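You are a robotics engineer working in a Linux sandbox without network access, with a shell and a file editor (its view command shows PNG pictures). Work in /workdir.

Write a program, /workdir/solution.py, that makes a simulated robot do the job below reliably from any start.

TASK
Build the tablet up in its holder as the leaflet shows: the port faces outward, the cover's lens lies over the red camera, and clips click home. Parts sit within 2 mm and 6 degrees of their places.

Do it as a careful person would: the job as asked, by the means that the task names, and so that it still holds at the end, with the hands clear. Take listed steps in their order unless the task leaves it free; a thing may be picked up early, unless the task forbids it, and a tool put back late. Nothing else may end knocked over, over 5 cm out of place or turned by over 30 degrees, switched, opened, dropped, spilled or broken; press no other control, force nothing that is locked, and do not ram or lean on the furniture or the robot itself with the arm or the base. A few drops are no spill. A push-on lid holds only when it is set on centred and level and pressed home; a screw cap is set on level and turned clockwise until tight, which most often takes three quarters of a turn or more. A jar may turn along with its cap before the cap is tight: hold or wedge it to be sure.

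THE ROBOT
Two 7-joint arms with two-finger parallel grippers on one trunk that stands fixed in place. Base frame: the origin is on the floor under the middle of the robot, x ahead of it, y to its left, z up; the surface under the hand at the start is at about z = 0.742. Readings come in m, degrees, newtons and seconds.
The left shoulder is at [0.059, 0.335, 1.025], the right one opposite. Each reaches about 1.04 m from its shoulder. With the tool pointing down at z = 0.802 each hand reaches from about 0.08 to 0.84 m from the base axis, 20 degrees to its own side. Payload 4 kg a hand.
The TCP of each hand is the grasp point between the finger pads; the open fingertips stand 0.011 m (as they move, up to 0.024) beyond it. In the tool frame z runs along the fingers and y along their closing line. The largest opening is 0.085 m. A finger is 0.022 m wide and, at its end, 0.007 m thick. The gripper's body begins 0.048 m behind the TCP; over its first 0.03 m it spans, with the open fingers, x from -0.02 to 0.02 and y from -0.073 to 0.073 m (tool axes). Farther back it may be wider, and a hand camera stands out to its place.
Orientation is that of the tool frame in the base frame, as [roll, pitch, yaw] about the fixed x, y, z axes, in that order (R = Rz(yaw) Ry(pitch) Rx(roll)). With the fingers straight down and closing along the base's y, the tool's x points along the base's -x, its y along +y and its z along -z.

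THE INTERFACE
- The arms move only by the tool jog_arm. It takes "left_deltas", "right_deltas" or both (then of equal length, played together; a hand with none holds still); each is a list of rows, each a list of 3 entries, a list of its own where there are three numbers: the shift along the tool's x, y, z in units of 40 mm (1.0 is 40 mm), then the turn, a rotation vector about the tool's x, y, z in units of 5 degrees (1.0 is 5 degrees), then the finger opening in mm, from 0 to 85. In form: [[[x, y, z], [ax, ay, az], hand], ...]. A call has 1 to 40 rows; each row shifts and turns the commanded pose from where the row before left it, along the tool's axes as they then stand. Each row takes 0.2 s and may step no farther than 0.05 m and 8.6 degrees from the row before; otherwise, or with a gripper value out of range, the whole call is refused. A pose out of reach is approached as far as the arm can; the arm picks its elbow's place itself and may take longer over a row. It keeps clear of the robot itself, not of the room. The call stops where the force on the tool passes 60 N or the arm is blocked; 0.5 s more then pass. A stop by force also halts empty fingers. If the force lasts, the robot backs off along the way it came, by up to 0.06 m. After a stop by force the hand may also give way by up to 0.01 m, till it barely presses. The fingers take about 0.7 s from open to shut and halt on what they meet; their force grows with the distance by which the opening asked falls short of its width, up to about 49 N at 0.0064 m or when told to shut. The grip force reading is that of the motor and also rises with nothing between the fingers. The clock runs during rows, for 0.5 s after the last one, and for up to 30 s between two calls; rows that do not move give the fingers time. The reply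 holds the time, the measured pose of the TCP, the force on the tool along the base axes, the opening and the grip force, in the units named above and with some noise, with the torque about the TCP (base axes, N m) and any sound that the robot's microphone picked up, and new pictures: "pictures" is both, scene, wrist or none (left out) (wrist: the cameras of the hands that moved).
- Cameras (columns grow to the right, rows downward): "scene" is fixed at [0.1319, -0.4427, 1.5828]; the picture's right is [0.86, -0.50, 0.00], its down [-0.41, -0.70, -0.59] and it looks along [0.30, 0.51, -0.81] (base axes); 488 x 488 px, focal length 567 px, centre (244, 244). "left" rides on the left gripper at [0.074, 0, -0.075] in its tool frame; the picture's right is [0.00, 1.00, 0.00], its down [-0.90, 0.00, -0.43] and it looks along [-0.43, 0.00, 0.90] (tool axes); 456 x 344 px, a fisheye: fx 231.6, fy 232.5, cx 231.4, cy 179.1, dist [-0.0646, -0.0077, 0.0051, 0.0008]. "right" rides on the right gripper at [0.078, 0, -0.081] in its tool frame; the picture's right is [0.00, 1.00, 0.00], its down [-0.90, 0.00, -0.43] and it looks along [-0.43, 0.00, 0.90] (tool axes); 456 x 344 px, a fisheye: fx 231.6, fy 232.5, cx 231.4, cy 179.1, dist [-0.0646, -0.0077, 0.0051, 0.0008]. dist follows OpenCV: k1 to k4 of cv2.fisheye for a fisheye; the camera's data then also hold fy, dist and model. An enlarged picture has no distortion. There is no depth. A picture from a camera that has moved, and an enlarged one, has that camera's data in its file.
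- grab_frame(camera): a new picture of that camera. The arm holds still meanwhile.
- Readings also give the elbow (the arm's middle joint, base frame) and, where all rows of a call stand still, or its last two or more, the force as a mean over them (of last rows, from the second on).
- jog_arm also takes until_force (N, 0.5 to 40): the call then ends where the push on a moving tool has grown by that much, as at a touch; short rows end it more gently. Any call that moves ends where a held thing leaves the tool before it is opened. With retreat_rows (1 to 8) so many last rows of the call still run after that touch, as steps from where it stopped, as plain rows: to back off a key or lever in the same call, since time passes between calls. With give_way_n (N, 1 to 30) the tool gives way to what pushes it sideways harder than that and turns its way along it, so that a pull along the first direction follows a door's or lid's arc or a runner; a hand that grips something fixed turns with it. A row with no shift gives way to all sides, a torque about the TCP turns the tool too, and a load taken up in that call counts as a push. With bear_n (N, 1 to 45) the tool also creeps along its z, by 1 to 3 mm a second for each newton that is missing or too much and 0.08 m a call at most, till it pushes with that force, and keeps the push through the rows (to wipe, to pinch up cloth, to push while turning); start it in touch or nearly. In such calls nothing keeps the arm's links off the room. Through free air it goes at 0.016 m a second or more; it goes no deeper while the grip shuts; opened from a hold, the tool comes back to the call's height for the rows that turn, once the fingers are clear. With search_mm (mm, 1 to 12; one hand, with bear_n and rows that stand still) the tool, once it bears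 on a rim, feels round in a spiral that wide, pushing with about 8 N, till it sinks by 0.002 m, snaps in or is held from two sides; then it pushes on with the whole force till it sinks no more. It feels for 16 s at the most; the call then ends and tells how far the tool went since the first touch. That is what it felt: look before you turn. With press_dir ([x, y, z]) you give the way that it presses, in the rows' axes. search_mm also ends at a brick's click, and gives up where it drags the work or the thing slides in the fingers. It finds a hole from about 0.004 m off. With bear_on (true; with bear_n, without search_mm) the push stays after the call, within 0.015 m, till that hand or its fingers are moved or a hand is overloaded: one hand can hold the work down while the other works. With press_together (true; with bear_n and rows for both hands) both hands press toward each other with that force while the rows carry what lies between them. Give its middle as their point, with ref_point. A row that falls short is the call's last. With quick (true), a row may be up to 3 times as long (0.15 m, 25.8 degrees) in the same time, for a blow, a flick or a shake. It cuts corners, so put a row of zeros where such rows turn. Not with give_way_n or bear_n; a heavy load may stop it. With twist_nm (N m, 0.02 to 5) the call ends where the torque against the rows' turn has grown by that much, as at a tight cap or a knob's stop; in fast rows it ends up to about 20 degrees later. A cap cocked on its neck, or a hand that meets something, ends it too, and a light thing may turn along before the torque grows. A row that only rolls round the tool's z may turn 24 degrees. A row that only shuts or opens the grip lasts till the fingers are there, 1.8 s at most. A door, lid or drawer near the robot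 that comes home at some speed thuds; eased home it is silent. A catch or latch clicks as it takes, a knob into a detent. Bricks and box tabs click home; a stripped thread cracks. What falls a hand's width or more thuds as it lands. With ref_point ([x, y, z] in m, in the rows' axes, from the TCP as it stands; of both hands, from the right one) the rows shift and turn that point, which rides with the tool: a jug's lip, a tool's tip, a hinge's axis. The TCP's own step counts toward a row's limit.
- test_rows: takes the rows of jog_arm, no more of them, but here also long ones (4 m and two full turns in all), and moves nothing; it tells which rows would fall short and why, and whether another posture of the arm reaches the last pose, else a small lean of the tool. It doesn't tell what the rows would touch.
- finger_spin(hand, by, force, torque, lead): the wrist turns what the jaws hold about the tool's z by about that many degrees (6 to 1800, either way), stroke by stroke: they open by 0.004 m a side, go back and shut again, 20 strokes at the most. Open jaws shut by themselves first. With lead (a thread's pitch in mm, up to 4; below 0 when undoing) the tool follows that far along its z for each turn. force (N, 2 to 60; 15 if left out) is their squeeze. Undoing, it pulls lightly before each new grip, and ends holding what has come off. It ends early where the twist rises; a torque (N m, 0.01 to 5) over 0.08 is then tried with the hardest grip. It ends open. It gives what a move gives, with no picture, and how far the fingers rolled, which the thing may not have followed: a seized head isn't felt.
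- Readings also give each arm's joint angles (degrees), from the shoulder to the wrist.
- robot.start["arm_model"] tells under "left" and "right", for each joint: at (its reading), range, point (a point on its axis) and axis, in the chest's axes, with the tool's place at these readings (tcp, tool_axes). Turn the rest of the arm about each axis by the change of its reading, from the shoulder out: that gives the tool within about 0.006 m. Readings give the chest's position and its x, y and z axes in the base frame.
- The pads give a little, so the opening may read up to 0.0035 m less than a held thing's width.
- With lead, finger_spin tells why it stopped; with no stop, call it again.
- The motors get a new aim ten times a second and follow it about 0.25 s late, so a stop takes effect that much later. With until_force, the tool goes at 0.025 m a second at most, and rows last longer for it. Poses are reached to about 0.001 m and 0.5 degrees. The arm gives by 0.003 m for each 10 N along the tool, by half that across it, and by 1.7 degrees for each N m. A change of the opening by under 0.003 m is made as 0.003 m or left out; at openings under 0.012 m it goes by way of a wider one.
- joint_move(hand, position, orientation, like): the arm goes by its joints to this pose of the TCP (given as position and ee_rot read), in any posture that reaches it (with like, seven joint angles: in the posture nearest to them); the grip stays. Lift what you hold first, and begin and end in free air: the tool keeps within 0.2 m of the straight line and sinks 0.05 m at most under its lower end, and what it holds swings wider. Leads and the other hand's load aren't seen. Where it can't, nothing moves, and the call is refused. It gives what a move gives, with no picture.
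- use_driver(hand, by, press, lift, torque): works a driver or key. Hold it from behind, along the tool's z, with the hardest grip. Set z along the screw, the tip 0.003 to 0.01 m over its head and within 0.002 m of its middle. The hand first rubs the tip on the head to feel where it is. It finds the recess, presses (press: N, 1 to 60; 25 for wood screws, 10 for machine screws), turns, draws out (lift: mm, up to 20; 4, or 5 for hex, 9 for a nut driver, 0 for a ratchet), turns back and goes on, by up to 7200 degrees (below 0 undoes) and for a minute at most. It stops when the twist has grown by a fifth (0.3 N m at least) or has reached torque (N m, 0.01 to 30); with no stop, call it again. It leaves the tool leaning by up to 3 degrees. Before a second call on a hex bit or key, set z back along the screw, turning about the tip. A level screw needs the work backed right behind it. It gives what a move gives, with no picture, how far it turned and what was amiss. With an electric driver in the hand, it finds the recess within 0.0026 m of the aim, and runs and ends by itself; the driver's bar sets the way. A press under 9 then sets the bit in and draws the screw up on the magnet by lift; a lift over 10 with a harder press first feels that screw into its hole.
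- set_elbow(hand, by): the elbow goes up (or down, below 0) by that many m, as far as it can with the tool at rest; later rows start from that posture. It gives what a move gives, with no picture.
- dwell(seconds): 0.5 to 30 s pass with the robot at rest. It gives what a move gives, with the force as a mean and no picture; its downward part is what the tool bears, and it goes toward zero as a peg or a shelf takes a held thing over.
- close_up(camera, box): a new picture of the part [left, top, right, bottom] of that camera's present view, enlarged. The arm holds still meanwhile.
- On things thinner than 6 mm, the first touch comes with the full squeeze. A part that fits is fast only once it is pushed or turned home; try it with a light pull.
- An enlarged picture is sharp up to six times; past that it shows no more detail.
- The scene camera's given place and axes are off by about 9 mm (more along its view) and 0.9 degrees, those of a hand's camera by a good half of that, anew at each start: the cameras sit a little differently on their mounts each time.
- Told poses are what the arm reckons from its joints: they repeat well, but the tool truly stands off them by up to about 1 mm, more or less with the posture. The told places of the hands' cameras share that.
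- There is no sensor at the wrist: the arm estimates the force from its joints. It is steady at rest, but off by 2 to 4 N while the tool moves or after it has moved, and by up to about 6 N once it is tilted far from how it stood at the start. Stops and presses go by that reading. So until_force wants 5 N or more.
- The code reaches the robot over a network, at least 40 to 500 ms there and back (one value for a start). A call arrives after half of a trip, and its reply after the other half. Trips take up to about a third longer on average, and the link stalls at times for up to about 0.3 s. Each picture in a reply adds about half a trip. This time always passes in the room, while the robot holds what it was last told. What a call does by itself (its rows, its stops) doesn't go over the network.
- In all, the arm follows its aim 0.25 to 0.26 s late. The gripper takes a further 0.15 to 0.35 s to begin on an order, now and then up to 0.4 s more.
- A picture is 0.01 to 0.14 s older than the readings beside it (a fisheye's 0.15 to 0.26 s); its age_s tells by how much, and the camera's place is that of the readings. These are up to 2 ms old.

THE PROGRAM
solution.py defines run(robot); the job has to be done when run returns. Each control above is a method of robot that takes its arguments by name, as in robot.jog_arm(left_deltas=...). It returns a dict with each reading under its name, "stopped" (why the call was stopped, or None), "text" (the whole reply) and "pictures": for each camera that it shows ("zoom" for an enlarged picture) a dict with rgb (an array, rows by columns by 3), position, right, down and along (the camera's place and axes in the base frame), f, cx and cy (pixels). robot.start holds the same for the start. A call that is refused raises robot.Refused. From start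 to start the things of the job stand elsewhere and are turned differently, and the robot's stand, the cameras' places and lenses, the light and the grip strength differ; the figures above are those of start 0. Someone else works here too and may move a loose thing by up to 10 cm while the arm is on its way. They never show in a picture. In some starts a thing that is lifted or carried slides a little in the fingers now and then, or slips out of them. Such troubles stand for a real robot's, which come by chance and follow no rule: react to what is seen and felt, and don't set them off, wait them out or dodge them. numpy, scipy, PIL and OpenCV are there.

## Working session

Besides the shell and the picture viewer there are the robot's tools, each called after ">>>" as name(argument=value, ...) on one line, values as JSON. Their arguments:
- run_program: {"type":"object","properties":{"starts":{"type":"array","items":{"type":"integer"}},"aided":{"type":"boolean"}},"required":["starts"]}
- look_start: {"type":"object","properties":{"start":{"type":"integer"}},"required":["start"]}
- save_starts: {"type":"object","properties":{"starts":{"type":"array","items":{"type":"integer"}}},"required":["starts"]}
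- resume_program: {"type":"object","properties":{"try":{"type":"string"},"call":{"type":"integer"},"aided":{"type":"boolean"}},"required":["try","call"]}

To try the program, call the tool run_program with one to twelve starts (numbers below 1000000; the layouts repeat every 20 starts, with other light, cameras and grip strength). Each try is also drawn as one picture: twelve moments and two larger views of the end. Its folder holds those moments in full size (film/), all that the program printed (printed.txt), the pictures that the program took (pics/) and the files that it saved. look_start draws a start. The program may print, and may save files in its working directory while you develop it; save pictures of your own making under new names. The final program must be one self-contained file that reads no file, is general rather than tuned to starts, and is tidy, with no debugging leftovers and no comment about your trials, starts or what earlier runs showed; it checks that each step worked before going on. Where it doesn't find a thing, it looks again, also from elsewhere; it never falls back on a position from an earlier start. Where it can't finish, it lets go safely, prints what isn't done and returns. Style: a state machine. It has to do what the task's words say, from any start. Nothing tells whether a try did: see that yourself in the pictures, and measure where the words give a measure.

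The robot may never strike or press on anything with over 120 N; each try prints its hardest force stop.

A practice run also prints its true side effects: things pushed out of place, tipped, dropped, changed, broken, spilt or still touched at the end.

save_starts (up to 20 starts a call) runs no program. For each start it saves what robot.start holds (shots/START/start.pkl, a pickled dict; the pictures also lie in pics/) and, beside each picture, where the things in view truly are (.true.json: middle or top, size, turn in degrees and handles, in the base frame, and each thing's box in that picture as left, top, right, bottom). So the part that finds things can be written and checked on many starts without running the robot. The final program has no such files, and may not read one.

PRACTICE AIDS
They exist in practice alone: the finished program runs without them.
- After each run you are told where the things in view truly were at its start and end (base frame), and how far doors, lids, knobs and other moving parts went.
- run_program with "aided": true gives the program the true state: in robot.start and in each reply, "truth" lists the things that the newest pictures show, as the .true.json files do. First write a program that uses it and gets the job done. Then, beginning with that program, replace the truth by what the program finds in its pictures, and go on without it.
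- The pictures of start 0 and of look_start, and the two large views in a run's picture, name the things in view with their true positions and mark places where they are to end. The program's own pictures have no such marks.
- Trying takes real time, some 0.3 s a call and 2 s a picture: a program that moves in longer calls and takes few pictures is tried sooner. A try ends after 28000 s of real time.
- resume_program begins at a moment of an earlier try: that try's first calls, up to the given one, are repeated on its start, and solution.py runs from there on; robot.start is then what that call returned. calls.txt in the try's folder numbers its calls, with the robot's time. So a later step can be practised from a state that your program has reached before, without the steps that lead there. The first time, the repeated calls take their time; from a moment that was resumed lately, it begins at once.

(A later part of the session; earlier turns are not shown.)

>>> run_program(starts=[510,512,513,515,517,519])

```text
start 510: the program ran to its end; ended at 1953 s after 849 calls; force stops 0; side effects: none; picture: runs/063_start510/film.png
truly, at the start (base frame, m): tablet speaker middle [0.42, 0.141, 0.745], turned 124.0 degrees; tablet speaker middle [0.511, -0.019, 0.745], turned -117.0 degrees; antenna block middle [0.361, -0.022, 0.743], turned 173.0 degrees; vibration motor middle [0.581, -0.233, 0.745], turned -132.0 degrees; charging port board middle [0.453, -0.072, 0.745], turned -154.0 degrees; large camera middle [0.714, -0.029, 0.746], turned 49.0 degrees; small camera middle [0.723, 0.013, 0.745], turned 130.0 degrees; tablet main board middle [0.533, -0.257, 0.751], turned -91.0 degrees; tablet battery middle [0.664, -0.216, 0.745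], turned -91.0 degrees; tablet battery middle [0.65, -0.298, 0.745], turned -76.0 degrees; battery bridge middle [0.526, -0.154, 0.744], turned 177.0 degrees; battery bridge middle [0.441, -0.019, 0.744], turned -153.0 degrees; shield can middle [0.473, -0.131, 0.744], turned 128.0 degrees; card reader middle [0.478, -0.272, 0.744], turned 35.0 degrees; modem module middle [0.532, -0.117, 0.744], turned 95.0 degrees; tablet back cover middle [0.606, 0.12, 0.753], turned 0.0 degrees
truly, at the end (base frame, m): tablet speaker middle [0.59, -0.141, 0.757], turned -90.0 degrees; tablet speaker middle [0.589, 0.021, 0.757], turned -90.0 degrees; antenna block middle [0.63, 0.024, 0.757], turned -90.0 degrees; vibration motor middle [0.625, -0.14, 0.757], turned -38.0 degrees; charging port board middle [0.653, -0.145, 0.757], turned -90.0 degrees; tablet main board middle [0.659, -0.059, 0.756], turned -90.0 degrees; tablet battery middle [0.602, -0.027, 0.757], turned -90.0 degrees; tablet battery middle [0.602, -0.092, 0.757], turned -90.0 degrees; battery bridge middle [0.641, -0.026, 0.759], turned -90.0 degrees; battery bridge middle [0.641, -0.092, 0.759], turned -90.0 degrees; shield can middle [0.662, -0.059, 0.759], turned 90.0 degrees; card reader middle [0.665, -0.028, 0.759], turned 90.0 degrees; modem module middle [0.665, -0.09, 0.759], turned 90.0 degrees; tablet back cover middle [0.62, -0.059, 0.768], turned -90.0 degrees; tablet pen middle [0.577, -0.059, 0.77], turned -90.0 degrees; round cell middle [0.44, 0.475, 0.751], turned -180.0 degrees
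The tablet is built.

start 512: the program ran to its end; ended at 794 s after 311 calls; force stops 0; side effects: none; picture: runs/063_start512/film.png
truly, at the start (base frame, m): tablet speaker middle [0.475, 0.096, 0.745], turned 128.0 degrees; tablet speaker middle [0.401, 0.219, 0.745], turned -122.0 degrees; antenna block middle [0.536, -0.03, 0.745], turned 2.0 degrees; vibration motor middle [0.481, -0.12, 0.745], turned 171.0 degrees; charging port board middle [0.607, -0.113, 0.745], turned 122.0 degrees; large camera middle [0.441, 0.045, 0.746], turned 74.0 degrees; small camera middle [0.573, 0.218, 0.745], turned 27.0 degrees; tablet main board middle [0.54, -0.125, 0.751], turned -90.0 degrees; tablet battery middle [0.683, -0.115, 0.745], turned 87.0 degrees; tablet battery middle [0.396, -0.155, 0.745], turned -164.0 degrees; battery bridge middle [0.492, -0.057, 0.744], turned -130.0 degrees; battery bridge middle [0.586, -0.154, 0.744], turned -103.0 degrees; shield can middle [0.433, -0.072, 0.744], turned -10.0 degrees; card reader middle [0.463, 0.171, 0.744], turned 52.0 degrees; modem module middle [0.365, 0.09, 0.744], turned -150.0 degrees; tablet back cover middle [0.612, 0.303, 0.753], turned 0.0 degrees
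truly, at the end (base frame, m): tablet speaker middle [0.59, 0.172, 0.757], turned 90.0 degrees; tablet speaker middle [0.59, 0.01, 0.757], turned 90.0 degrees; antenna block middle [0.536, -0.03, 0.745], turned 2.0 degrees; vibration motor middle [0.481, -0.12, 0.745], turned 171.0 degrees; charging port board middle [0.607, -0.113, 0.745], turned 122.0 degrees; large camera middle [0.599, -0.005, 0.763], turned 90.0 degrees; small camera middle [0.573, 0.218, 0.745], turned 27.0 degrees; tablet main board middle [0.54, -0.125, 0.751], turned -90.0 degrees; tablet battery middle [0.683, -0.115, 0.745], turned 87.0 degrees; tablet battery middle [0.396, -0.155, 0.745], turned -164.0 degrees; battery bridge middle [0.492, -0.057, 0.744], turned -130.0 degrees; battery bridge middle [0.586, -0.154, 0.744], turned -103.0 degrees; shield can middle [0.433, -0.072, 0.744], turned -10.0 degrees; card reader middle [0.463, 0.171, 0.744], turned 52.0 degrees; modem module middle [0.365, 0.09, 0.744], turned -150.0 degrees; tablet back cover middle [0.612, 0.303, 0.753], turned 0.0 degrees
Not done: large camera, antenna, small camera, port board, vibration motor, main board, modem, card reader, shield can, left battery, right battery, left bridge, right bridge, cover, pen

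start 513: the program ran to its end; ended at 1770 s after 716 calls; force stops 1, the hardest at 60 N; side effects: none; picture: runs/063_start513/film.png
truly, at the start (base frame, m): tablet speaker middle [0.473, -0.075, 0.745], turned 157.0 degrees; tablet speaker middle [0.384, 0.237, 0.745], turned 129.0 degrees; antenna block middle [0.418, 0.071, 0.745], turned 116.0 degrees; vibration motor middle [0.312, -0.06, 0.743], turned -172.0 degrees; charging port board middle [0.402, -0.059, 0.745], turned -92.0 degrees; large camera middle [0.482, 0.07, 0.746], turned -41.0 degrees; small camera middle [0.439, 0.164, 0.745], turned 95.0 degrees; tablet main board middle [0.512, -0.193, 0.751], turned -92.0 degrees; tablet battery middle [0.396, -0.165, 0.745], turned -42.0 degrees; tablet battery middle [0.623, -0.154, 0.745], turned -86.0 degrees; battery bridge middle [0.442, 0.017, 0.744], turned -139.0 degrees; battery bridge middle [0.455, -0.324, 0.744], turned 118.0 degrees; shield can middle [0.564, -0.246, 0.744], turned 98.0 degrees; card reader middle [0.412, -0.25, 0.744], turned 95.0 degrees; modem module middle [0.388, 0.006, 0.744], turned 67.0 degrees; tablet back cover middle [0.571, 0.217, 0.753], turned 13.0 degrees
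truly, at the end (base frame, m): tablet speaker middle [0.541, 0.071, 0.757], turned -91.0 degrees; tablet speaker middle [0.541, -0.091, 0.757], turned 90.0 degrees; antenna block middle [0.58, 0.073, 0.757], turned 90.0 degrees; vibration motor middle [0.576, -0.091, 0.757], turned 174.0 degrees; charging port board middle [0.603, -0.095, 0.757], turned -90.0 degrees; large camera middle [0.612, 0.068, 0.758], turned -89.0 degrees; tablet main board middle [0.61, -0.011, 0.756], turned -90.0 degrees; tablet battery middle [0.553, -0.043, 0.757], turned -90.0 degrees; tablet battery middle [0.552, 0.023, 0.757], turned -90.0 degrees; battery bridge middle [0.592, 0.023, 0.759], turned -90.0 degrees; battery bridge middle [0.592, -0.043, 0.759], turned 90.0 degrees; shield can middle [0.613, -0.011, 0.759], turned 90.0 degrees; card reader middle [0.616, 0.02, 0.759], turned 90.0 degrees; modem module middle [0.616, -0.042, 0.759], turned 91.0 degrees; tablet back cover middle [0.57, -0.01, 0.768], turned -90.0 degrees; tablet pen middle [0.528, -0.01, 0.77], turned -90.0 degrees
The tablet is built.

start 515: the program ran to its end; ended at 1367 s after 486 calls; force stops 0; side effects: none; picture: runs/063_start515/film.png
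truly, at the start (base frame, m): tablet speaker middle [0.521, -0.036, 0.745], turned -174.0 degrees; tablet speaker middle [0.43, -0.235, 0.745], turned 5.0 degrees; antenna block middle [0.361, -0.277, 0.743], turned -19.0 degrees; vibration motor middle [0.416, 0.069, 0.745], turned -8.0 degrees; charging port board middle [0.711, 0.025, 0.745], turned 159.0 degrees; large camera middle [0.365, 0.049, 0.744], turned -2.0 degrees; small camera middle [0.414, 0.139, 0.745], turned 110.0 degrees; tablet main board middle [0.541, -0.247, 0.751], turned -95.0 degrees; tablet battery middle [0.624, -0.211, 0.745], turned -76.0 degrees; tablet battery middle [0.664, -0.313, 0.745], turned -176.0 degrees; battery bridge middle [0.601, -0.292, 0.744], turned 134.0 degrees; battery bridge middle [0.506, -0.372, 0.744], turned 33.0 degrees; shield can middle [0.468, -0.039, 0.744], turned -94.0 degrees; card reader middle [0.468, 0.063, 0.744], turned 174.0 degrees; modem module middle [0.517, 0.029, 0.744], turned 2.0 degrees; tablet back cover middle [0.609, 0.158, 0.753], turned -2.0 degrees
truly, at the end (base frame, m): tablet speaker middle [0.591, 0.021, 0.757], turned 90.0 degrees; tablet speaker middle [0.59, -0.14, 0.757], turned 89.0 degrees; antenna block middle [0.631, 0.024, 0.757], turned -89.0 degrees; vibration motor middle [0.625, -0.14, 0.757], turned 35.0 degrees; charging port board middle [0.654, -0.144, 0.757], turned -90.0 degrees; large camera middle [0.662, 0.019, 0.758], turned -90.0 degrees; small camera middle [0.666, -0.124, 0.757], turned 90.0 degrees; tablet main board middle [0.718, -0.063, 0.744], turned -90.0 degrees; tablet battery middle [0.624, -0.211, 0.745], turned -76.0 degrees; tablet battery middle [0.664, -0.313, 0.745], turned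 -176.0 degrees; battery bridge middle [0.601, -0.292, 0.744], turned 134.0 degrees; battery bridge middle [0.506, -0.372, 0.744], turned 33.0 degrees; shield can middle [0.468, -0.039, 0.744], turned -94.0 degrees; card reader middle [0.468, 0.063, 0.744], turned 174.0 degrees; modem module middle [0.517, 0.029, 0.744], turned 2.0 degrees; tablet back cover middle [0.609, 0.158, 0.753], turned -2.0 degrees
Not done: main board, modem, card reader, shield can, left battery, right battery, left bridge, right bridge, cover, pen

start 517: the program ran to its end; ended at 2689 s after 1014 calls; force stops 0; side effects: none; picture: runs/063_start517/film.png
truly, at the start (base frame, m): tablet speaker middle [0.445, -0.103, 0.745], turned 92.0 degrees; tablet speaker middle [0.486, -0.158, 0.745], turned -73.0 degrees; antenna block middle [0.399, 0.297, 0.745], turned 153.0 degrees; vibration motor middle [0.644, -0.126, 0.745], turned -46.0 degrees; charging port board middle [0.437, 0.345, 0.745], turned -154.0 degrees; large camera middle [0.428, 0.252, 0.746], turned 24.0 degrees; small camera middle [0.479, 0.353, 0.745], turned -114.0 degrees; tablet main board middle [0.553, -0.094, 0.751], turned -95.0 degrees; tablet battery middle [0.662, -0.076, 0.745], turned -92.0 degrees; tablet battery middle [0.638, -0.175, 0.745], turned -91.0 degrees; battery bridge middle [0.71, -0.172, 0.744], turned 99.0 degrees; battery bridge middle [0.52, 0.024, 0.744], turned 5.0 degrees; shield can middle [0.418, 0.106, 0.744], turned 141.0 degrees; card reader middle [0.614, 0.215, 0.744], turned 168.0 degrees; modem module middle [0.468, -0.008, 0.744], turned 94.0 degrees; tablet back cover middle [0.612, 0.303, 0.753], turned 0.0 degrees
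truly, at the end (base frame, m): tablet speaker middle [0.591, 0.009, 0.757], turned 90.0 degrees; tablet speaker middle [0.591, 0.171, 0.757], turned -90.0 degrees; antenna block middle [0.631, 0.173, 0.757], turned -90.0 degrees; vibration motor middle [0.626, 0.009, 0.757], turned 1.0 degrees; charging port board middle [0.654, 0.005, 0.757], turned -90.0 degrees; large camera middle [0.662, 0.168, 0.758], turned 0.0 degrees; small camera middle [0.666, 0.026, 0.757], turned 90.0 degrees; tablet main board middle [0.66, 0.09, 0.756], turned -90.0 degrees; tablet battery middle [0.603, 0.057, 0.757], turned -90.0 degrees; tablet battery middle [0.603, 0.123, 0.757], turned -90.0 degrees; battery bridge middle [0.642, 0.123, 0.759], turned 90.0 degrees; battery bridge middle [0.642, 0.057, 0.759], turned -90.0 degrees; shield can middle [0.663, 0.09, 0.759], turned 90.0 degrees; card reader middle [0.666, 0.121, 0.759], turned -90.0 degrees; modem module middle [0.666, 0.059, 0.759], turned 90.0 degrees; tablet back cover middle [0.62, 0.09, 0.768], turned -90.0 degrees
The tablet is built.

start 519: the program ran to its end; ended at 1867 s after 767 calls; force stops 1, the hardest at 65 N; side effects: none; picture: runs/063_start519/film.png
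truly, at the start (base frame, m): tablet speaker middle [0.464, 0.11, 0.745], turned 123.0 degrees; tablet speaker middle [0.353, 0.123, 0.745], turned 67.0 degrees; antenna block middle [0.36, -0.118, 0.745], turned -138.0 degrees; vibration motor middle [0.375, -0.069, 0.745], turned 2.0 degrees; charging port board middle [0.603, -0.194, 0.745], turned -67.0 degrees; large camera middle [0.369, -0.198, 0.746], turned -22.0 degrees; small camera middle [0.401, -0.149, 0.745], turned -56.0 degrees; tablet main board middle [0.49, -0.175, 0.751], turned -90.0 degrees; tablet battery middle [0.477, -0.239, 0.745], turned -95.0 degrees; tablet battery middle [0.619, -0.117, 0.745], turned -5.0 degrees; battery bridge middle [0.557, -0.113, 0.744], turned 136.0 degrees; battery bridge middle [0.415, -0.258, 0.744], turned -1.0 degrees; shield can middle [0.364, -0.012, 0.744], turned 6.0 degrees; card reader middle [0.448, -0.112, 0.744], turned -29.0 degrees; modem module middle [0.603, -0.232, 0.744], turned 24.0 degrees; tablet back cover middle [0.535, 0.257, 0.753], turned 4.0 degrees
truly, at the end (base frame, m): tablet speaker middle [0.54, 0.121, 0.757], turned 90.0 degrees; tablet speaker middle [0.541, -0.041, 0.757], turned 90.0 degrees; antenna block middle [0.578, 0.113, 0.759], turned 43.0 degrees; charging port board middle [0.603, -0.045, 0.757], turned -90.0 degrees; large camera middle [0.612, 0.118, 0.758], turned 0.0 degrees; tablet main board middle [0.61, 0.04, 0.756], turned -90.0 degrees; tablet battery middle [0.552, 0.007, 0.757], turned -90.0 degrees; tablet battery middle [0.553, 0.073, 0.757], turned -90.0 degrees; battery bridge middle [0.592, 0.073, 0.759], turned -90.0 degrees; battery bridge middle [0.592, 0.007, 0.759], turned -90.0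 degrees; shield can middle [0.613, 0.04, 0.759], turned 90.0 degrees; card reader middle [0.616, 0.071, 0.759], turned -90.0 degrees; modem module middle [0.616, 0.009, 0.759], turned 90.0 degrees; tablet back cover middle [0.57, 0.04, 0.768], turned -90.0 degrees; tablet pen middle [0.528, 0.039, 0.77], turned -90.0 degrees; charge display middle [0.37, 0.49, 0.747], turned 0.0 degrees
The tablet is built.
```

```bash
cd /workdir; for d in runs/063*/; do echo "== $d"; grep -E "^[a-z].*(, [a-z_]+: |: no|: not)|STOP|out of reach|^Not done|^The tablet|^SURVEY|^NUDGE|^SHOVE|^ROLL|^FAULT|Traceback|Error|thud" $d/dev.txt | grep -v "let fall by" | cut -c1-110 | uniq -c | head -70; done
```

```text
== runs/063_start510/
      1 FAULT 1 part in tablet [-31.23 -58.82  16.63] after 0 0 0
      1 FAULT 1 part in tablet [-92.34  28.48  16.33] after 0 0 0
      1 FAULT 1 part in tablet [ 12.4  -20.5   16.44] after 0 0 0
      1 ROLL large camera [call 220, 500 s, cpu 124]
      1 FAULT 1 part in tablet [ 6.47 31.16 15.96] after 0 0 0
      1 FAULT 1 part in tablet [125.77 -13.3   16.52] after 0 0 0
      1 ROLL small camera [call 342, 761 s, cpu 173]
      1 FAULT 1 part in tablet [-80.33  -5.18  16.77] after 0 0 0
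      1 ROLL vibration motor [call 434, 973 s, cpu 228]
      1 FAULT 1 part in tablet [-73.91  33.    16.88] after 0 0 0
      1 FAULT 1 part in tablet [76.61 11.44 16.24] after 0 0 0
      1 shield can, pick: a finger met something beside it
      1 FAULT 1 part in tablet [101.95  14.43  16.3 ] after 0 0 0
      1 FAULT 1 part in tablet [ 26.96 -58.71  16.3 ] after 0 0 0
      1 FAULT 1 part in tablet [ 3.83 38.25 17.32] after 0 0 0
      1 The tablet is built.
== runs/063_start512/
      1 FAULT 1 part in tablet [54.61 -6.7  17.08] after 0 0 0
      1 SURVEY large camera [call 137, 349 s, cpu 83]
      1 SURVEY large camera [call 192, 492 s, cpu 121]
      1 SURVEY large camera [call 243, 624 s, cpu 150]
      1 SURVEY large camera [call 309, 788 s, cpu 187]
      1 large camera: not found
      1 Not done: large camera, antenna, small camera, port board, vibration motor, main board, modem, card reader, sh
== runs/063_start513/
      1 FAULT 1 part in tablet [-26.05  27.78  15.83] after 0 0 0
      1 FAULT 1 part in tablet [-86.33  18.87  16.53] after 0 1 0
      1 FAULT 1 part in tablet [-54.48 -37.81  16.21] after 0 0 0
      1 FAULT 1 part in tablet [-0.67 40.13 16.81] after 0 0 0
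      1 FAULT 1 part in tablet [-16.37 -22.43  16.78] after 0 0 0
      1 port board, pick: the fingers did not close on it
      1 NUDGE port board [call 283, 680 s, cpu 166]
      1 FAULT 1 part in tablet [-59.13  11.55  17.4 ] after 0 0 0
      1 FAULT 1 part in tablet [ 3.12 41.61 16.66] after 0 0 0
      1 FAULT 1 part in tablet [113.89   9.39  15.71] after 0 0 0
      1 FAULT 1 part in tablet [ 34.34 -67.56  15.67] after 0 0 0
      1    [510] STOP stopped in row 12 (right hand): the force on the tool passed its limit at 60 N (the readings are
      1 FAULT 1 part in tablet [34.84 25.27 17.21] after 0 0 0
      1 FAULT 1 part in tablet [85.4  32.03 17.04] after 0 0 0
      1 The tablet is built.
== runs/063_start515/
      1 FAULT 1 part in tablet [-84.    -6.86  16.94] after 0 0 0
      1 FAULT 1 part in tablet [-110.7   -26.82   16.62] after 0 0 0
      1 right speaker, approach: it is not seen there from close by
      1 FAULT 1 part in tablet [-89.13  27.58  16.51] after 0 0 0
      1 FAULT 1 part in tablet [ 94.92 -48.43  17.1 ] after 0 0 0
      1 ROLL small camera [call 261, 663 s, cpu 177]
      1 FAULT 1 part in tablet [12.22 47.65 17.65] after 0 0 0
      1 SHOVE main board [call 352, 904 s, cpu 262]
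      1 SHOVE main board [call 363, 947 s, cpu 280]
      1 NUDGE main board [call 374, 982 s, cpu 289]
      1 SHOVE main board [call 383, 1010 s, cpu 298]
      1 SHOVE main board [call 394, 1054 s, cpu 315]
      1 NUDGE main board [call 407, 1100 s, cpu 332]
      1 SHOVE main board [call 416, 1128 s, cpu 341]
      1 SHOVE main board [call 425, 1161 s, cpu 351]
      1 NUDGE main board [call 434, 1192 s, cpu 360]
      1 SHOVE main board [call 443, 1219 s, cpu 369]
      1 SHOVE main board [call 452, 1252 s, cpu 378]
      1 NUDGE main board [call 464, 1294 s, cpu 395]
      1 SHOVE main board [call 473, 1322 s, cpu 404]
      1 main board, shove: no arm reaches it
      1 SHOVE main board [call 475, 1333 s, cpu 413]
      1 Not done: main board, modem, card reader, shield can, left battery, right battery, left bridge, right bridge, 
== runs/063_start517/
      1 FAULT 1 part in tablet [-56.17  40.66  16.94] after 0 0 0
      1 FAULT 1 part in tablet [-91.57 -52.61  17.24] after 0 0 0
      1 FAULT 1 part in tablet [79.41 -2.35 16.34] after 0 0 0
      1 FAULT 1 part in tablet [ 84.78 -53.59  17.22] after 0 0 0
      1 ROLL small camera [call 258, 660 s, cpu 148]
      1 FAULT 1 part in tablet [  9.71 -67.06  16.06] after 0 0 0
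      1 FAULT 1 part in tablet [-21.44 -51.21  16.61] after 0 0 0
      1 SURVEY vibration motor [call 369, 955 s, cpu 217]
      1 SURVEY vibration motor [call 423, 1116 s, cpu 271]
      1 SURVEY vibration motor [call 475, 1264 s, cpu 320]
      1 ROLL vibration motor [call 537, 1428 s, cpu 365]
      1 modem, pick: a finger met something beside it
      1    [612] STOP stopped in row 15 (left hand): the held thing left the tool; the commanded pose is now the measu
      1 modem, carry: it slipped out of the fingers
      1 ROLL modem [call 643, 1729 s, cpu 466]
      1 FAULT 1 part in tablet [-85.38   7.3   16.68] after 0 1 0
      1 FAULT 1 part in tablet [ 57.41 -74.02  16.54] after 0 0 0
      1 right battery, seat: it cannot be set in as it is held
      1 FAULT 1 part in tablet [-63.18 -56.74  16.32] after 0 0 0
      1 FAULT 1 part in tablet [-41.28 -64.27  16.9 ] after 0 0 0
      1 The tablet is built.
== runs/063_start519/
      1 FAULT 1 part in tablet [-109.35  -64.04   16.07] after 0 0 0
      1 FAULT 1 part in tablet [ 80.19 -39.96  16.77] after 0 0 0
      1 FAULT 1 part in tablet [-56.76 -20.46  16.58] after 0 0 0
      1 FAULT 1 part in tablet [  7.28 -68.83  16.88] after 0 0 0
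      1 FAULT 1 part in tablet [-4.89 32.34 16.24] after 0 0 0
      1 port board, pick: the fingers did not close on it
      1 NUDGE port board [call 294, 698 s, cpu 176]
      1 FAULT 1 part in tablet [-88.37 -28.66  16.39] after 0 0 0
      1 FAULT 1 part in tablet [-115.94  -29.62   17.09] after 0 0 0
      1 FAULT 1 part in tablet [ 55.43 -51.77  15.9 ] after 0 0 0
      1 FAULT 1 part in tablet [49.01 49.62 16.5 ] after 0 0 0
      1 ROLL card reader [call 493, 1171 s, cpu 306]
      1 FAULT 1 part in tablet [ 52.29 -71.51  15.86] after 0 0 0
      1    [574] STOP stopped in row 13 (right hand): the force on the tool passed its limit at 65 N (the readings are
      1 left speaker: no longer seen in its place
      1 FAULT 1 part in tablet [ 85.74 -68.2   17.61] after 0 0 0
      1 The tablet is built.
```

```bash
cd /workdir; grep -n -A200 "^INSPECT" runs/063_start519/dev.txt | grep -vE "pinpoint|ghost" | cut -c1-170 | head -130
```

```text
690:INSPECT right bridge [call 660, 1568 s, cpu 385]
691-     #240 fit built q=0.55 [570.98  40.95 753.62] yaw -89.9 tilt 0.0 d [-0.2  -0.08 -0.04 -0.   -0.02 -0.05]
692-     #241 fit built q=0.63 [570.81  40.94 753.62] yaw -90.0 tilt 0.0 d [-0.2  -0.25 -0.04 -0.    0.01 -0.17]
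693-     #242 fit built q=0.66 [570.36  40.81 753.67] yaw -90.0 tilt 0.0 d [-0.07 -0.7   0.01 -0.    0.02 -0.25]
694-     #243 fit SPEAKER q=0.29 [541.51 121.81 753.61] yaw -81.8 tilt 0.4 d [ 0.06  0.73  0.01 -0.23  0.31  8.04]
695-left speaker: no longer seen in its place
696-     #244 fit SPEAKER q=0.98 [540.36 -40.11 753.66] yaw -90.2 tilt 0.2 d [-0.05  0.07  0.02 -0.23  0.03 -0.2 ]
697-     offset right speaker [-0.05  0.07  0.02 -0.23  0.03 -0.2 ]
698-     #245 fit LARGE_CAMERA q=0.95 [612.39 119.15 753.58] yaw -89.5 tilt 1.3 d [-0.09 -0.39 -0.03 -0.92  0.87  0.36]
699-     offset large camera [-0.09 -0.39 -0.03 -0.92  0.87  0.36]
700-     #246 fit ANTENNA q=0.50 [579.93 123.36 753.6 ] yaw -90.1 tilt 0.9 d [ 0.61 -0.84 -0.    0.32  0.87 -0.23]
701-     offset antenna [ 0.61 -0.84 -0.    0.32  0.87 -0.23]
702-     #247 fit SMALL_CAMERA q=0.92 [614.87 -23.76 753.63] yaw -89.7 tilt 1.3 d [ 0.04 -0.44 -0.02 -0.5   1.21  0.36]
703-     offset small camera [ 0.04 -0.44 -0.02 -0.5   1.21  0.36]
704-     #248 fit PORT q=0.88 [602.85 -43.98 753.61] yaw -90.2 tilt 0.9 d [-0.23 -0.44 -0.03  0.08 -0.9  -0.15]
705-     offset port board [-0.23 -0.44 -0.03  0.08 -0.9  -0.15]
706-     #249 fit MOTOR q=0.96 [575.29 -39.64 753.64] yaw -87.1 tilt 1.8 d [-0.55  0.   -0.    1.72  0.54  2.92]
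707-     offset vibration motor [-0.55  0.   -0.    1.72  0.54  2.92]
708-     #250 fit BOARD q=0.75 [610.45  41.28 753.64] yaw -90.0 tilt 1.7 d [-0.32  0.14  0.02  1.72  0.05 -0.04]
709-     offset main board [-0.32  0.14  0.02  1.72  0.05 -0.04]
710-     #251 fit MODEM q=1.00 [616.23  10.21 755.59] yaw -89.8 tilt 1.3 d [-0.24  0.41 -0.02 -1.33  0.12  0.2 ]
711-     offset modem [-0.24  0.41 -0.02 -1.33  0.12  0.2 ]
712-     #252 fit READER q=0.77 [616.28  72.63 755.65] yaw -90.2 tilt 0.6 d [-0.66  0.48  0.02 -0.16  0.53 -0.23]
713-     offset card reader [-0.66  0.48  0.02 -0.16  0.53 -0.23]
714-     #253 fit SHIELD q=0.69 [613.73  41.52 755.58] yaw -90.2 tilt 0.3 d [-0.55  0.42 -0.04  0.04 -0.29 -0.2 ]
715-     offset shield can [-0.55  0.42 -0.04  0.04 -0.29 -0.2 ]
716-     #254 fit BATTERY q=0.81 [549.26  74.16 753.68] yaw -89.9 tilt 1.4 d [-0.23  0.47  0.05 -0.75  1.11  0.05]
717-     offset left battery [-0.23  0.47  0.05 -0.75  1.11  0.05]
718-     #255 fit BATTERY q=0.88 [548.92   7.75 753.63] yaw -90.2 tilt 0.5 d [ 0.18  0.09  0.02 -0.3  -0.37 -0.27]
719-     offset right battery [ 0.18  0.09  0.02 -0.3  -0.37 -0.27]
720-     #256 fit BRIDGE q=0.72 [592.35  74.11 756.03] yaw -90.1 tilt 1.6 d [-0.15  0.06  0.    1.59  0.27 -0.13]
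721-     offset left bridge [-0.15  0.06  0.    1.59  0.27 -0.13]
722-     #257 fit BRIDGE q=0.77 [592.38   7.72 756.02] yaw -90.1 tilt 1.6 d [ 0.24  0.05  0.01  1.51 -0.69 -0.09]
723-     offset right bridge [ 0.24  0.05  0.01  1.51 -0.69 -0.09]
724-CHOOSE left speaker [call 669, 1586 s, cpu 388]
725-FIND left speaker [call 669, 1586 s, cpu 388]
727-     #258 fit_freely SPEAKER q=0.65 [541.11 125.23 753.72] yaw 96.6 tilt 0.1 d [-0.2   0.18  0.06  0.01  0.08 -1.1 ]
728-     #259 fit built q=0.60 [570.49  40.79 753.65] yaw -89.9 tilt 0.0 d [-0.05 -0.57 -0.01  0.    0.   -0.13]
729-     offset left speaker [  -3.47    0.72    0.07    0.12   -0.01 -173.45]
730-APPROACH left speaker [call 671, 1592 s, cpu 391]
731-     #260 fit_freely SPEAKER q=0.74 [542.14 125.5  753.75] yaw 96.3 tilt 0.2 d [ 0.15 -1.06  0.03 -0.01 -0.29 -0.28]
732-     #261 fit_freely SPEAKER q=0.73 [541.08 125.38 756.13] yaw 96.7 tilt 0.4 d [ 0.15  0.01  2.42 -0.3  -0.37  0.08]
733-PICK left speaker [call 673, 1599 s, cpu 394]
734-     grip left hand [541.08 125.38 782.73] yaw 7 rel [ 0.   0.  26.6  0.   0.  90. ] w 22.0 room 2.2 bite 2.8 True cost -0.95 expo 0
735-     feel 780.1 tips 756.6 rel [ 0.12 -0.08  5.87] [0.0, 0.0, 3.9]
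736-     fingers 17.0 -> 22.4, 28 N [1.1, 0.6, 2.2]
737-CARRY left speaker [call 680, 1612 s, cpu 394]
738-SEAT left speaker [call 681, 1614 s, cpu 394]
739-     #262 fit SPEAKER q=0.69 [540.68 121.58 765.24] yaw -89.9 tilt 1.3 d [ 0.37  0.46 -0.25  1.17  0.68  0.05]
740-     #263 fit built q=0.59 [571.17  40.99 753.6 ] yaw -89.9 tilt 0.0 d [-0.23  0.34 -0.06 -0.02 -0.03 -0.02]
741-     feel 783.0 tips 759.1 rel [-0.42  0.1   7.78] [1.7, 0.5, 1.6]
742-     #264 fit SPEAKER q=0.73 [540.54 121.87 762.27] yaw -89.5 tilt 1.5 d [-0.09  0.26 -0.15  1.13  0.98  0.44]
743-     #265 fit built q=0.58 [571.26  40.79 753.63] yaw -89.9 tilt 0.0 d [-0.02  0.43 -0.03 -0.01 -0.02 -0.01]
744-     feel 782.6 tips 758.7 rel [-0.58  0.03  7.21] [0.9, 0.4, 2.2]
745-     fingers 25.5 -> 26.0, 0 N [1.1, -0.1, -0.1]
746-CHECK left speaker [call 693, 1630 s, cpu 395]
748-     #266 fit_freely SPEAKER q=0.99 [539.91 121.45 753.69] yaw 89.7 tilt 0.0 d [ 0.02 -0.01  0.03 -0.03  0.   -1.26]
749-     #267 fit built q=0.63 [570.25  40.79 753.63] yaw -89.9 tilt 0.0 d [-0.03 -0.59 -0.03  0.   -0.01 -0.09]
750-     offset left speaker [  0.31  -0.26   0.07   0.01  -0.05 179.63]
751-PRESS left speaker [call 695, 1632 s, cpu 397]
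752-     feel 784.4 tips 760.5 rel [-0.04 -0.12  5.86] [-0.5, 1.3, 1.3]
753-CHOOSE left speaker [call 699, 1643 s, cpu 397]
754:INSPECT left speaker [call 699, 1643 s, cpu 397]
755-     #268 fit built q=0.56 [570.75  40.66 753.64] yaw -89.8 tilt 0.0 d [ 0.12  0.15 -0.01  0.   -0.01  0.1 ]
756-     #269 fit built q=0.64 [570.58  40.86 753.62] yaw -89.9 tilt 0.0 d [-0.09 -0.02 -0.04  0.    0.01  0.  ]
757-     #270 fit built q=0.68 [570.37  40.62 753.64] yaw -90.0 tilt 0.0 d [ 0.16 -0.23 -0.02  0.    0.01 -0.09]
758-     #271 fit SPEAKER q=0.99 [540.45 -40.31 753.64] yaw -90.2 tilt 0.2 d [-0.08  0.05  0.02 -0.22  0.01 -0.26]
759-     offset right speaker [-0.08  0.05  0.02 -0.22  0.01 -0.26]
760-     #272 fit LARGE_CAMERA q=0.93 [612.21 118.95 753.61] yaw -89.2 tilt 1.2 d [-0.14 -0.26 -0.02 -0.76  0.89  0.57]
761-     offset large camera [-0.14 -0.26 -0.02 -0.76  0.89  0.57]
762-     #273 fit ANTENNA q=0.50 [579.69 123.1  753.63] yaw -90.0 tilt 0.7 d [ 0.6  -0.76 -0.    0.12  0.72 -0.16]
763-     offset antenna [ 0.6  -0.76 -0.    0.12  0.72 -0.16]
764-     #274 fit SMALL_CAMERA q=0.95 [614.91 -23.82 753.61] yaw -89.2 tilt 1.7 d [-0.04 -0.49 -0.02 -0.15  1.68  0.8 ]
765-     offset small camera [-0.04 -0.49 -0.02 -0.15  1.68  0.8 ]
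766-     #275 fit PORT q=0.89 [602.95 -44.13 753.61] yaw -90.0 tilt 0.9 d [-0.23 -0.45 -0.02 -0.08 -0.93 -0.03]
767-     offset port board [-0.23 -0.45 -0.02 -0.08 -0.93 -0.03]
768-     #276 fit MOTOR q=0.95 [575.39 -39.81 753.63] yaw -87.1 tilt 1.6 d [-0.57 -0.01 -0.    1.53  0.57  2.88]
769-     offset vibration motor [-0.57 -0.01 -0.    1.53  0.57  2.88]
770-     #277 fit BOARD q=0.75 [610.23  41.22 753.66] yaw -89.9 tilt 2.2 d [-0.28  0.15  0.05  2.14  0.24  0.03]
771-     offset main board [-0.28  0.15  0.05  2.14  0.24  0.03]
772-     #278 fit MODEM q=0.95 [616.11  10.22 755.6 ] yaw -89.7 tilt 1.1 d [-0.27  0.47 -0.01 -1.12  0.18  0.17]
773-     offset modem [-0.27  0.47 -0.01 -1.12  0.18  0.17]
774-     #279 fit READER q=0.76 [616.14  72.77 755.63] yaw -89.7 tilt 1.2 d [-0.82  0.62  0.01  0.32  1.12  0.21]
775-     offset card reader [-0.82  0.62  0.01  0.32  1.12  0.21]
776-     #280 fit SHIELD q=0.70 [613.59  41.52 755.58] yaw -90.2 tilt 0.3 d [-0.57  0.51 -0.04  0.05 -0.34 -0.28]
777-     offset shield can [-0.57  0.51 -0.04  0.05 -0.34 -0.28]
778-     #281 fit BATTERY q=0.81 [548.99  74.12 753.66] yaw -89.8 tilt 1.4 d [-0.3   0.48  0.04 -0.84  1.1   0.08]
779-     offset left battery [-0.3   0.48  0.04 -0.84  1.1   0.08]
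780-     #282 fit BATTERY q=0.89 [548.76   7.68 753.66] yaw -90.2 tilt 0.6 d [ 0.14  0.11  0.04 -0.45 -0.43 -0.34]
781-     offset right battery [ 0.14  0.11  0.04 -0.45 -0.43 -0.34]
782-     #283 fit BRIDGE q=0.72 [592.12  74.12 756.03] yaw -90.0 tilt 1.6 d [-0.22  0.11  0.01  1.56  0.46 -0.15]
783-     offset left bridge [-0.22  0.11  0.01  1.56  0.46 -0.15]
784-     #284 fit BRIDGE q=0.73 [592.25   7.68 756.02] yaw -90.0 tilt 1.6 d [ 0.23  0.11  0.01  1.33 -0.92 -0.07]
785-     offset right bridge [ 0.23  0.11  0.01  1.33 -0.92 -0.07]
786-     #285 fit SPEAKER q=0.79 [539.93 121.41 753.65] yaw -90.3 tilt 0.5 d [ 0.14 -0.53  0.02 -0.39  0.28 -0.49]
787-     offset left speaker [ 0.14 -0.53  0.02 -0.39  0.28 -0.49]
788-CHOOSE cover [call 705, 1651 s, cpu 400]
789-     leads [(535.0, 256.0, 742.0, 3), (613.0, 260.0, 742.0, -179), (541.0, 174.0, 742.0, -175), (415.0, -372.0, 742.0, 87)]
790-FIND cover [call 705, 1651 s, cpu 420]
792-     #286 fit_freely COVER q=0.94 [534.99 257.49 740.31] yaw 4.3 tilt 0.3 d [-0.21  0.14  1.45  0.26  0.09 -0.19]
793-APPROACH cover [call 707, 1677 s, cpu 433]
794-     #287 fit_freely COVER q=0.94 [534.99 257.53 740.77] yaw 4.3 tilt 0.3 d [ 0.01  0.04  0.47 -0.13 -0.38 -0.01]
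795-PICK cover [call 709, 1693 s, cpu 433]
796-     grip left hand [534.99 257.53 775.8 ] yaw 4 rel [ 0.    0.   35.03  0.    0.    0.  ] w 28.0 room 11.5 bite 9.0 True cost -0.55 expo 0
797-     feel None tips 753.0 rel [0.21 0.37 0.2 ] [0.4, 0.0, 0.3]
798-     fingers 23.0 -> 27.9, 28 N [0.8, -0.3, 1.0]
799-CARRY cover [call 715, 1704 s, cpu 433]
800-FAULT 1 part in tablet [ 85.74 -68.2   17.61] after 0 0 0
801-cover, carry: let fall by the harness
802-RECOVER cover [call 717, 1714 s, cpu 433]
803-FIND cover [call 718, 1715 s, cpu 433]
805-     #288 fit_freely COVER q=0.97 [491.54 -62.14 750.97] yaw -92.1 tilt 7.5 d [ 0.6   1.01  3.11  7.31  1.48 -0.39]
806-APPROACH cover [call 720, 1722 s, cpu 447]
807-     #289 fit_freely COVER q=0.92 [491.49 -62.12 751.71] yaw -92.2 tilt 7.8 d [-0.04  0.04  0.74  0.3   0.21 -0.1 ]
808-PICK cover [call 722, 1739 s, cpu 448]
809-     grip left hand [486.82 -62.59 786.53] yaw 88 rel [ -0.4    0.    35.13  -2.72   0.   179.98] w 28.0 room 5.6 bite 8.9 True cost -0.29 expo 0
810-     feel None tips 763.9 rel [-0.32 -0.01  0.47] [-0.2, -0.7, 0.6]
811-     fingers 23.0 -> 27.9, 28 N [0.4, 0.2, 0.3]
812-CARRY cover [call 728, 1750 s, cpu 448]
813-SEAT cover [call 729, 1753 s, cpu 448]
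814-     #290 fit COVER q=0.96 [570.41  81.2  768.7 ] yaw -90.0 tilt 0.2 d [-0.61 -0.39  0.29 -0.16  0.09  0.16]
815-     #291 fit built q=0.76 [570.31  41.1  753.59] yaw -89.9 tilt 0.0 d [-0.32 -0.29 -0.07 -0.02 -0.01 -0.03]
816-     feel 792.2 tips 768.7 rel [ 0.45 -0.02  6.97] [0.5, -0.1, 2.2]
817-     fingers 31.5 -> 31.2, 0 N [0.8, 0.0, 0.2]
818-CHECK cover [call 736, 1765 s, cpu 448]
820-     #292 fit_freely COVER q=0.88 [570.97  40.81 757.18] yaw -90.0 tilt 0.4 d [-0.03  0.37  0.52 -0.25 -0.34  0.  ]
821-     #293 fit built q=0.99 [570.37  40.58 754.17] yaw -89.8 tilt 0.0 d [ 0.19 -0.23  0.51  0.   -0.01  0.05]
822-     offset cover [-0.23  0.6   0.01 -0.25 -0.33 -0.13]
823-PRESS cover [call 738, 1767 s, cpu 463]
824-     feel 803.2 tips 779.3 rel [-0.11  0.3   6.66] [-0.9, 0.3, 5.1]
```

```bash
cd /workdir && grep -A60 "^FAULT" runs/063_start512/dev.txt | grep -v " fit LARGE" | cut -c1-190 | head -70; grep -A400 "^PICK main board" runs/063_start515/dev.txt | grep -vE "pinpoint|ghost| fit BOARD" | cut -c1-150 | head -90
```

```text
FAULT 1 part in tablet [54.61 -6.7  17.08] after 0 0 0
large camera, carry: let fall by the harness
RECOVER large camera [call 114, 289 s, cpu 69]
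FIND large camera [call 115, 290 s, cpu 69]
     leads [(497.0, -58.0, 742.0, 60), (598.0, -7.0, 756.0, 0)]
     pinpoint 0.07
     pinpoint 0.14
     pinpoint 0.06
     pinpoint 0.11
RUMMAGE large camera [call 129, 330 s, cpu 78]
     leads [(598.0, -5.0, 757.0, 0), (498.0, -53.0, 742.0, 45)]
     pinpoint 0.26
     leads [(599.0, -1.0, 761.0, 90), (496.0, -54.0, 742.0, 135), (660.0, 158.0, 754.0, 90)]
     pinpoint 0.40
     #30 fit_freely LARGE_CAMERA/1 q=0.58 [599.58   0.16 761.01] yaw 88.5 tilt 0.0 d [-0.38  0.25 -0.01  0.01  0.02 -7.21]
     ghost 0.29
SURVEY large camera [call 137, 349 s, cpu 83]
     pinpoint 0.15
     ghost 0.00
     pinpoint 0.14
     ghost 0.00
     pinpoint 0.09
     ghost 0.24
     pinpoint 0.05
     ghost 0.29
     pinpoint 0.06
     pinpoint 0.05
     ghost 0.28
     pinpoint 0.05
     pinpoint 0.06
     ghost 0.15
     pinpoint 0.03
     leads [(494.0, -55.0, 742.0, 45), (538.0, 350.0, 742.0, 0), (666.0, 173.0, 754.0, 0), (660.0, 167.0, 754.0, 0), (561.0, -418.0, 742.0, 30)]
PICK main board [call 342, 886 s, cpu 253]
     grip right hand [ 540.86 -248.55  774.62] yaw -95 rel [ 1.91 -0.   25.76 -0.   25.   -0.  ] w 30.0 room 6.1 bite 1.3 True cost 1.10 expo 0
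     feel None tips 751.7 rel [-0.26 -0.05 -0.12] [1.3, 0.6, 1.3]
     fingers 28.0 -> 30.0, 18 N [1.5, 0.5, 1.3]
CARRY main board [call 347, 895 s, cpu 253]
FAULT 1 part in tablet [12.22 47.65 17.65] after 0 0 0
main board, carry: let fall by the harness
RECOVER main board [call 349, 900 s, cpu 253]
FIND main board [call 350, 901 s, cpu 253]
     #136 fit_freely BOARD q=0.64 [ 711.55 -105.78  741.65] yaw -88.3 tilt 2.7 d [ 1.47  1.95 -9.08 -2.66 -0.33  0.62]
APPROACH main board [call 352, 904 s, cpu 262]
SHOVE main board [call 352, 904 s, cpu 262]
     feel 765.1 tips 741.2 rel [0.02 0.05 5.31] [-0.8, 1.3, 0.7]
FIND main board [call 359, 932 s, cpu 262]
     #137 fit_freely BOARD q=0.70 [ 712.02 -111.55  741.7 ] yaw -88.2 tilt 2.8 d [-0.2   0.37 -0.21  2.54  1.06  0.45]
     #138 fit_freely BOARD q=0.64 [ 711.86 -111.86  741.68] yaw -88.6 tilt 1.2 d [-0.39 -0.16 -0.23  1.22  0.03  0.03]
APPROACH main board [call 363, 947 s, cpu 280]
SHOVE main board [call 363, 947 s, cpu 280]
     feel 765.5 tips 741.6 rel [0.52 0.45 5.71] [-0.2, 0.0, 2.4]
FIND main board [call 371, 976 s, cpu 280]
     #139 fit_freely BOARD q=0.57 [ 712.38 -109.47  741.92] yaw -88.4 tilt 0.3 d [ 0.11  0.16  0.01 -0.25 -0.24  0.22]
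APPROACH main board [call 374, 982 s, cpu 289]
NUDGE main board [call 374, 982 s, cpu 289]
     feel 769.9 tips 746.0 rel [ 0.4  -0.05  5.7 ] [0.0, 0.9, 3.5]
     bear 8 z 767.3 [-2.9, 1.3, 7.8]
FIND main board [call 380, 1006 s, cpu 290]
     #140 fit_freely BOARD q=0.57 [ 712.21 -109.4   742.  ] yaw -89.0 tilt 0.6 d [-0.32  0.36  0.09  0.47  0.39 -0.35]
APPROACH main board [call 383, 1010 s, cpu 298]
SHOVE main board [call 383, 1010 s, cpu 298]
     feel 765.2 tips 741.3 rel [-0.34  0.56  5.41] [-1.5, -0.4, 3.6]
FIND main board [call 390, 1039 s, cpu 299]
     #141 fit_freely BOARD q=0.62 [ 712.94 -122.07  742.44] yaw -88.6 tilt 2.5 d [ 0.02  0.46  0.53  1.92 -1.65  0.06]
     #142 fit_freely BOARD q=0.55 [ 712.92 -122.21  741.92] yaw -88.7 tilt 0.7 d [ 0.15  0.66  0.    0.61 -0.3   0.01]
APPROACH main board [call 394, 1054 s, cpu 315]
SHOVE main board [call 394, 1054 s, cpu 315]
     feel 765.3 tips 741.4 rel [-0.43  0.58  5.51] [2.5, 0.7, 2.3]
FIND main board [call 402, 1084 s, cpu 316]
     #143 fit_freely BOARD q=0.65 [ 713.63 -128.72  742.93] yaw -88.8 tilt 1.0 d [-0.17  0.09  1.01  0.87 -0.58 -0.18]
     #144 fit_freely BOARD q=0.61 [ 713.94 -128.61  742.12] yaw -89.0 tilt 0.4 d [-0.11  0.32  0.21  0.25  0.34 -0.34]
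APPROACH main board [call 407, 1100 s, cpu 332]
NUDGE main board [call 407, 1100 s, cpu 332]
     feel 769.4 tips 745.5 rel [-0.32  0.13  5.  ] [-1.0, -0.6, 4.1]
     bear 8 z 767.3 [-3.7, 0.4, 8.6]
FIND main board [call 413, 1124 s, cpu 333]
     #145 fit_freely BOARD q=0.54 [ 713.5  -128.79  741.8 ] yaw -88.5 tilt 1.5 d [-0.37  0.23  1.88  1.39 -0.46  0.13]
APPROACH main board [call 416, 1128 s, cpu 341]
SHOVE main board [call 416, 1128 s, cpu 341]
     feel 765.0 tips 741.1 rel [ 0.27 -0.2   5.21] [-0.5, -0.1, 5.4]
FIND main board [call 423, 1156 s, cpu 341]
     #146 fit_freely BOARD q=0.67 [ 713.94 -108.71  742.03] yaw -89.1 tilt 3.7 d [ 0.09  0.53  0.11  3.68  0.7  -0.42]
APPROACH main board [call 425, 1161 s, cpu 350]
SHOVE main board [call 425, 1161 s, cpu 351]
     feel 765.1 tips 741.2 rel [-0.16 -0.14  5.31] [0.0, -2.2, 2.1]
FIND main board [call 432, 1188 s, cpu 351]
     #147 fit_freely BOARD q=0.67 [ 714.16 -107.35  741.76] yaw -89.1 tilt 3.8 d [-0.36  0.48 -0.15  3.79  0.63 -0.45]
APPROACH main board [call 434, 1192 s, cpu 359]
NUDGE main board [call 434, 1192 s, cpu 360]
     feel 769.4 tips 745.5 rel [0.33 0.3  5.37] [-1.4, 0.3, 2.6]
     bear 8 z 768.8 [-5.5, 0.8, 7.2]
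FIND main board [call 440, 1215 s, cpu 360]
     #148 fit_freely BOARD q=0.64 [ 714.2  -107.98  743.69] yaw -89.7 tilt 4.0 d [ 0.83  0.54  1.77 -0.7   3.91 -0.31]
APPROACH main board [call 443, 1219 s, cpu 368]
SHOVE main board [call 443, 1219 s, cpu 369]
     feel 765.1 tips 741.2 rel [0.28 0.05 5.31] [0.9, -0.6, 1.8]
FIND main board [call 450, 1248 s, cpu 369]
     #149 fit_freely BOARD q=0.77 [715.32 -68.6  741.93] yaw -90.2 tilt 1.6 d [-0.05  0.4   0.02  1.55  0.38 -0.08]
APPROACH main board [call 452, 1252 s, cpu 377]
SHOVE main board [call 452, 1252 s, cpu 378]
     feel 765.1 tips 741.2 rel [-0.29 -0.75  5.31] [-0.4, -0.4, 4.2]
FIND main board [call 460, 1279 s, cpu 378]
     #150 fit_freely BOARD q=0.76 [715.41 -66.59 741.12] yaw -90.2 tilt 3.8 d [-1.4  -0.1   2.21  3.78  0.66 -0.11]
     #151 fit_freely BOARD q=0.78 [715.39 -66.71 741.92] yaw -90.2 tilt 0.8 d [ 0.12 -0.02  0.    0.74  0.32 -0.11]
APPROACH main board [call 464, 1294 s, cpu 394]
NUDGE main board [call 464, 1294 s, cpu 395]
     feel 769.6 tips 745.7 rel [-0.54 -0.17  5.41] [0.9, -1.0, 1.9]
     bear 8 z 769.5 [0.2, 5.1, 7.0]
FIND main board [call 470, 1318 s, cpu 395]
     #152 fit_freely BOARD q=0.70 [717.03 -67.4  741.9 ] yaw -90.2 tilt 0.4 d [-0.    0.04 -0.02 -0.45 -0.04 -0.12]
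APPROACH main board [call 473, 1322 s, cpu 404]
SHOVE main board [call 473, 1322 s, cpu 404]
main board, shove: no arm reaches it
RECOVER main board [call 473, 1322 s, cpu 404]
FIND main board [call 473, 1322 s, cpu 404]
     #153 fit_freely BOARD q=0.82 [717.13 -67.25 742.72] yaw -90.3 tilt 1.0 d [-0.15  0.1   0.8   0.5   0.84 -0.14]
APPROACH main board [call 475, 1333 s, cpu 412]
SHOVE main board [call 475, 1333 s, cpu 413]
     feel 765.5 tips 741.6 rel [ 0.08 -0.43  5.71] [0.8, -0.3, 3.0]
FINISH main board [call 483, 1360 s, cpu 413]
Not done: main board, modem, card reader, shield can, left battery, right battery, left bridge, right bridge, cover, pen
```

```bash
cd /workdir; ls; wc -l src/*; cat w/mk.sh
```

```text
pics
runs
shots
solution.py
src
start0
w
  200 src/a_geometry.py
  177 src/b_models.py
  300 src/c_vision.py
  243 src/d_arm.py
  106 src/e_setup.py
  148 src/f_grips.py
  756 src/g_job.py
 1930 total
#!/bin/bash
cd /workdir; cat src/[a-z]_*.py $@ > solution.py; python3 -m pyflakes solution.py 2>/dev/null; python3 -c "import ast;ast.parse(open('/workdir/solution.py').read())"
```

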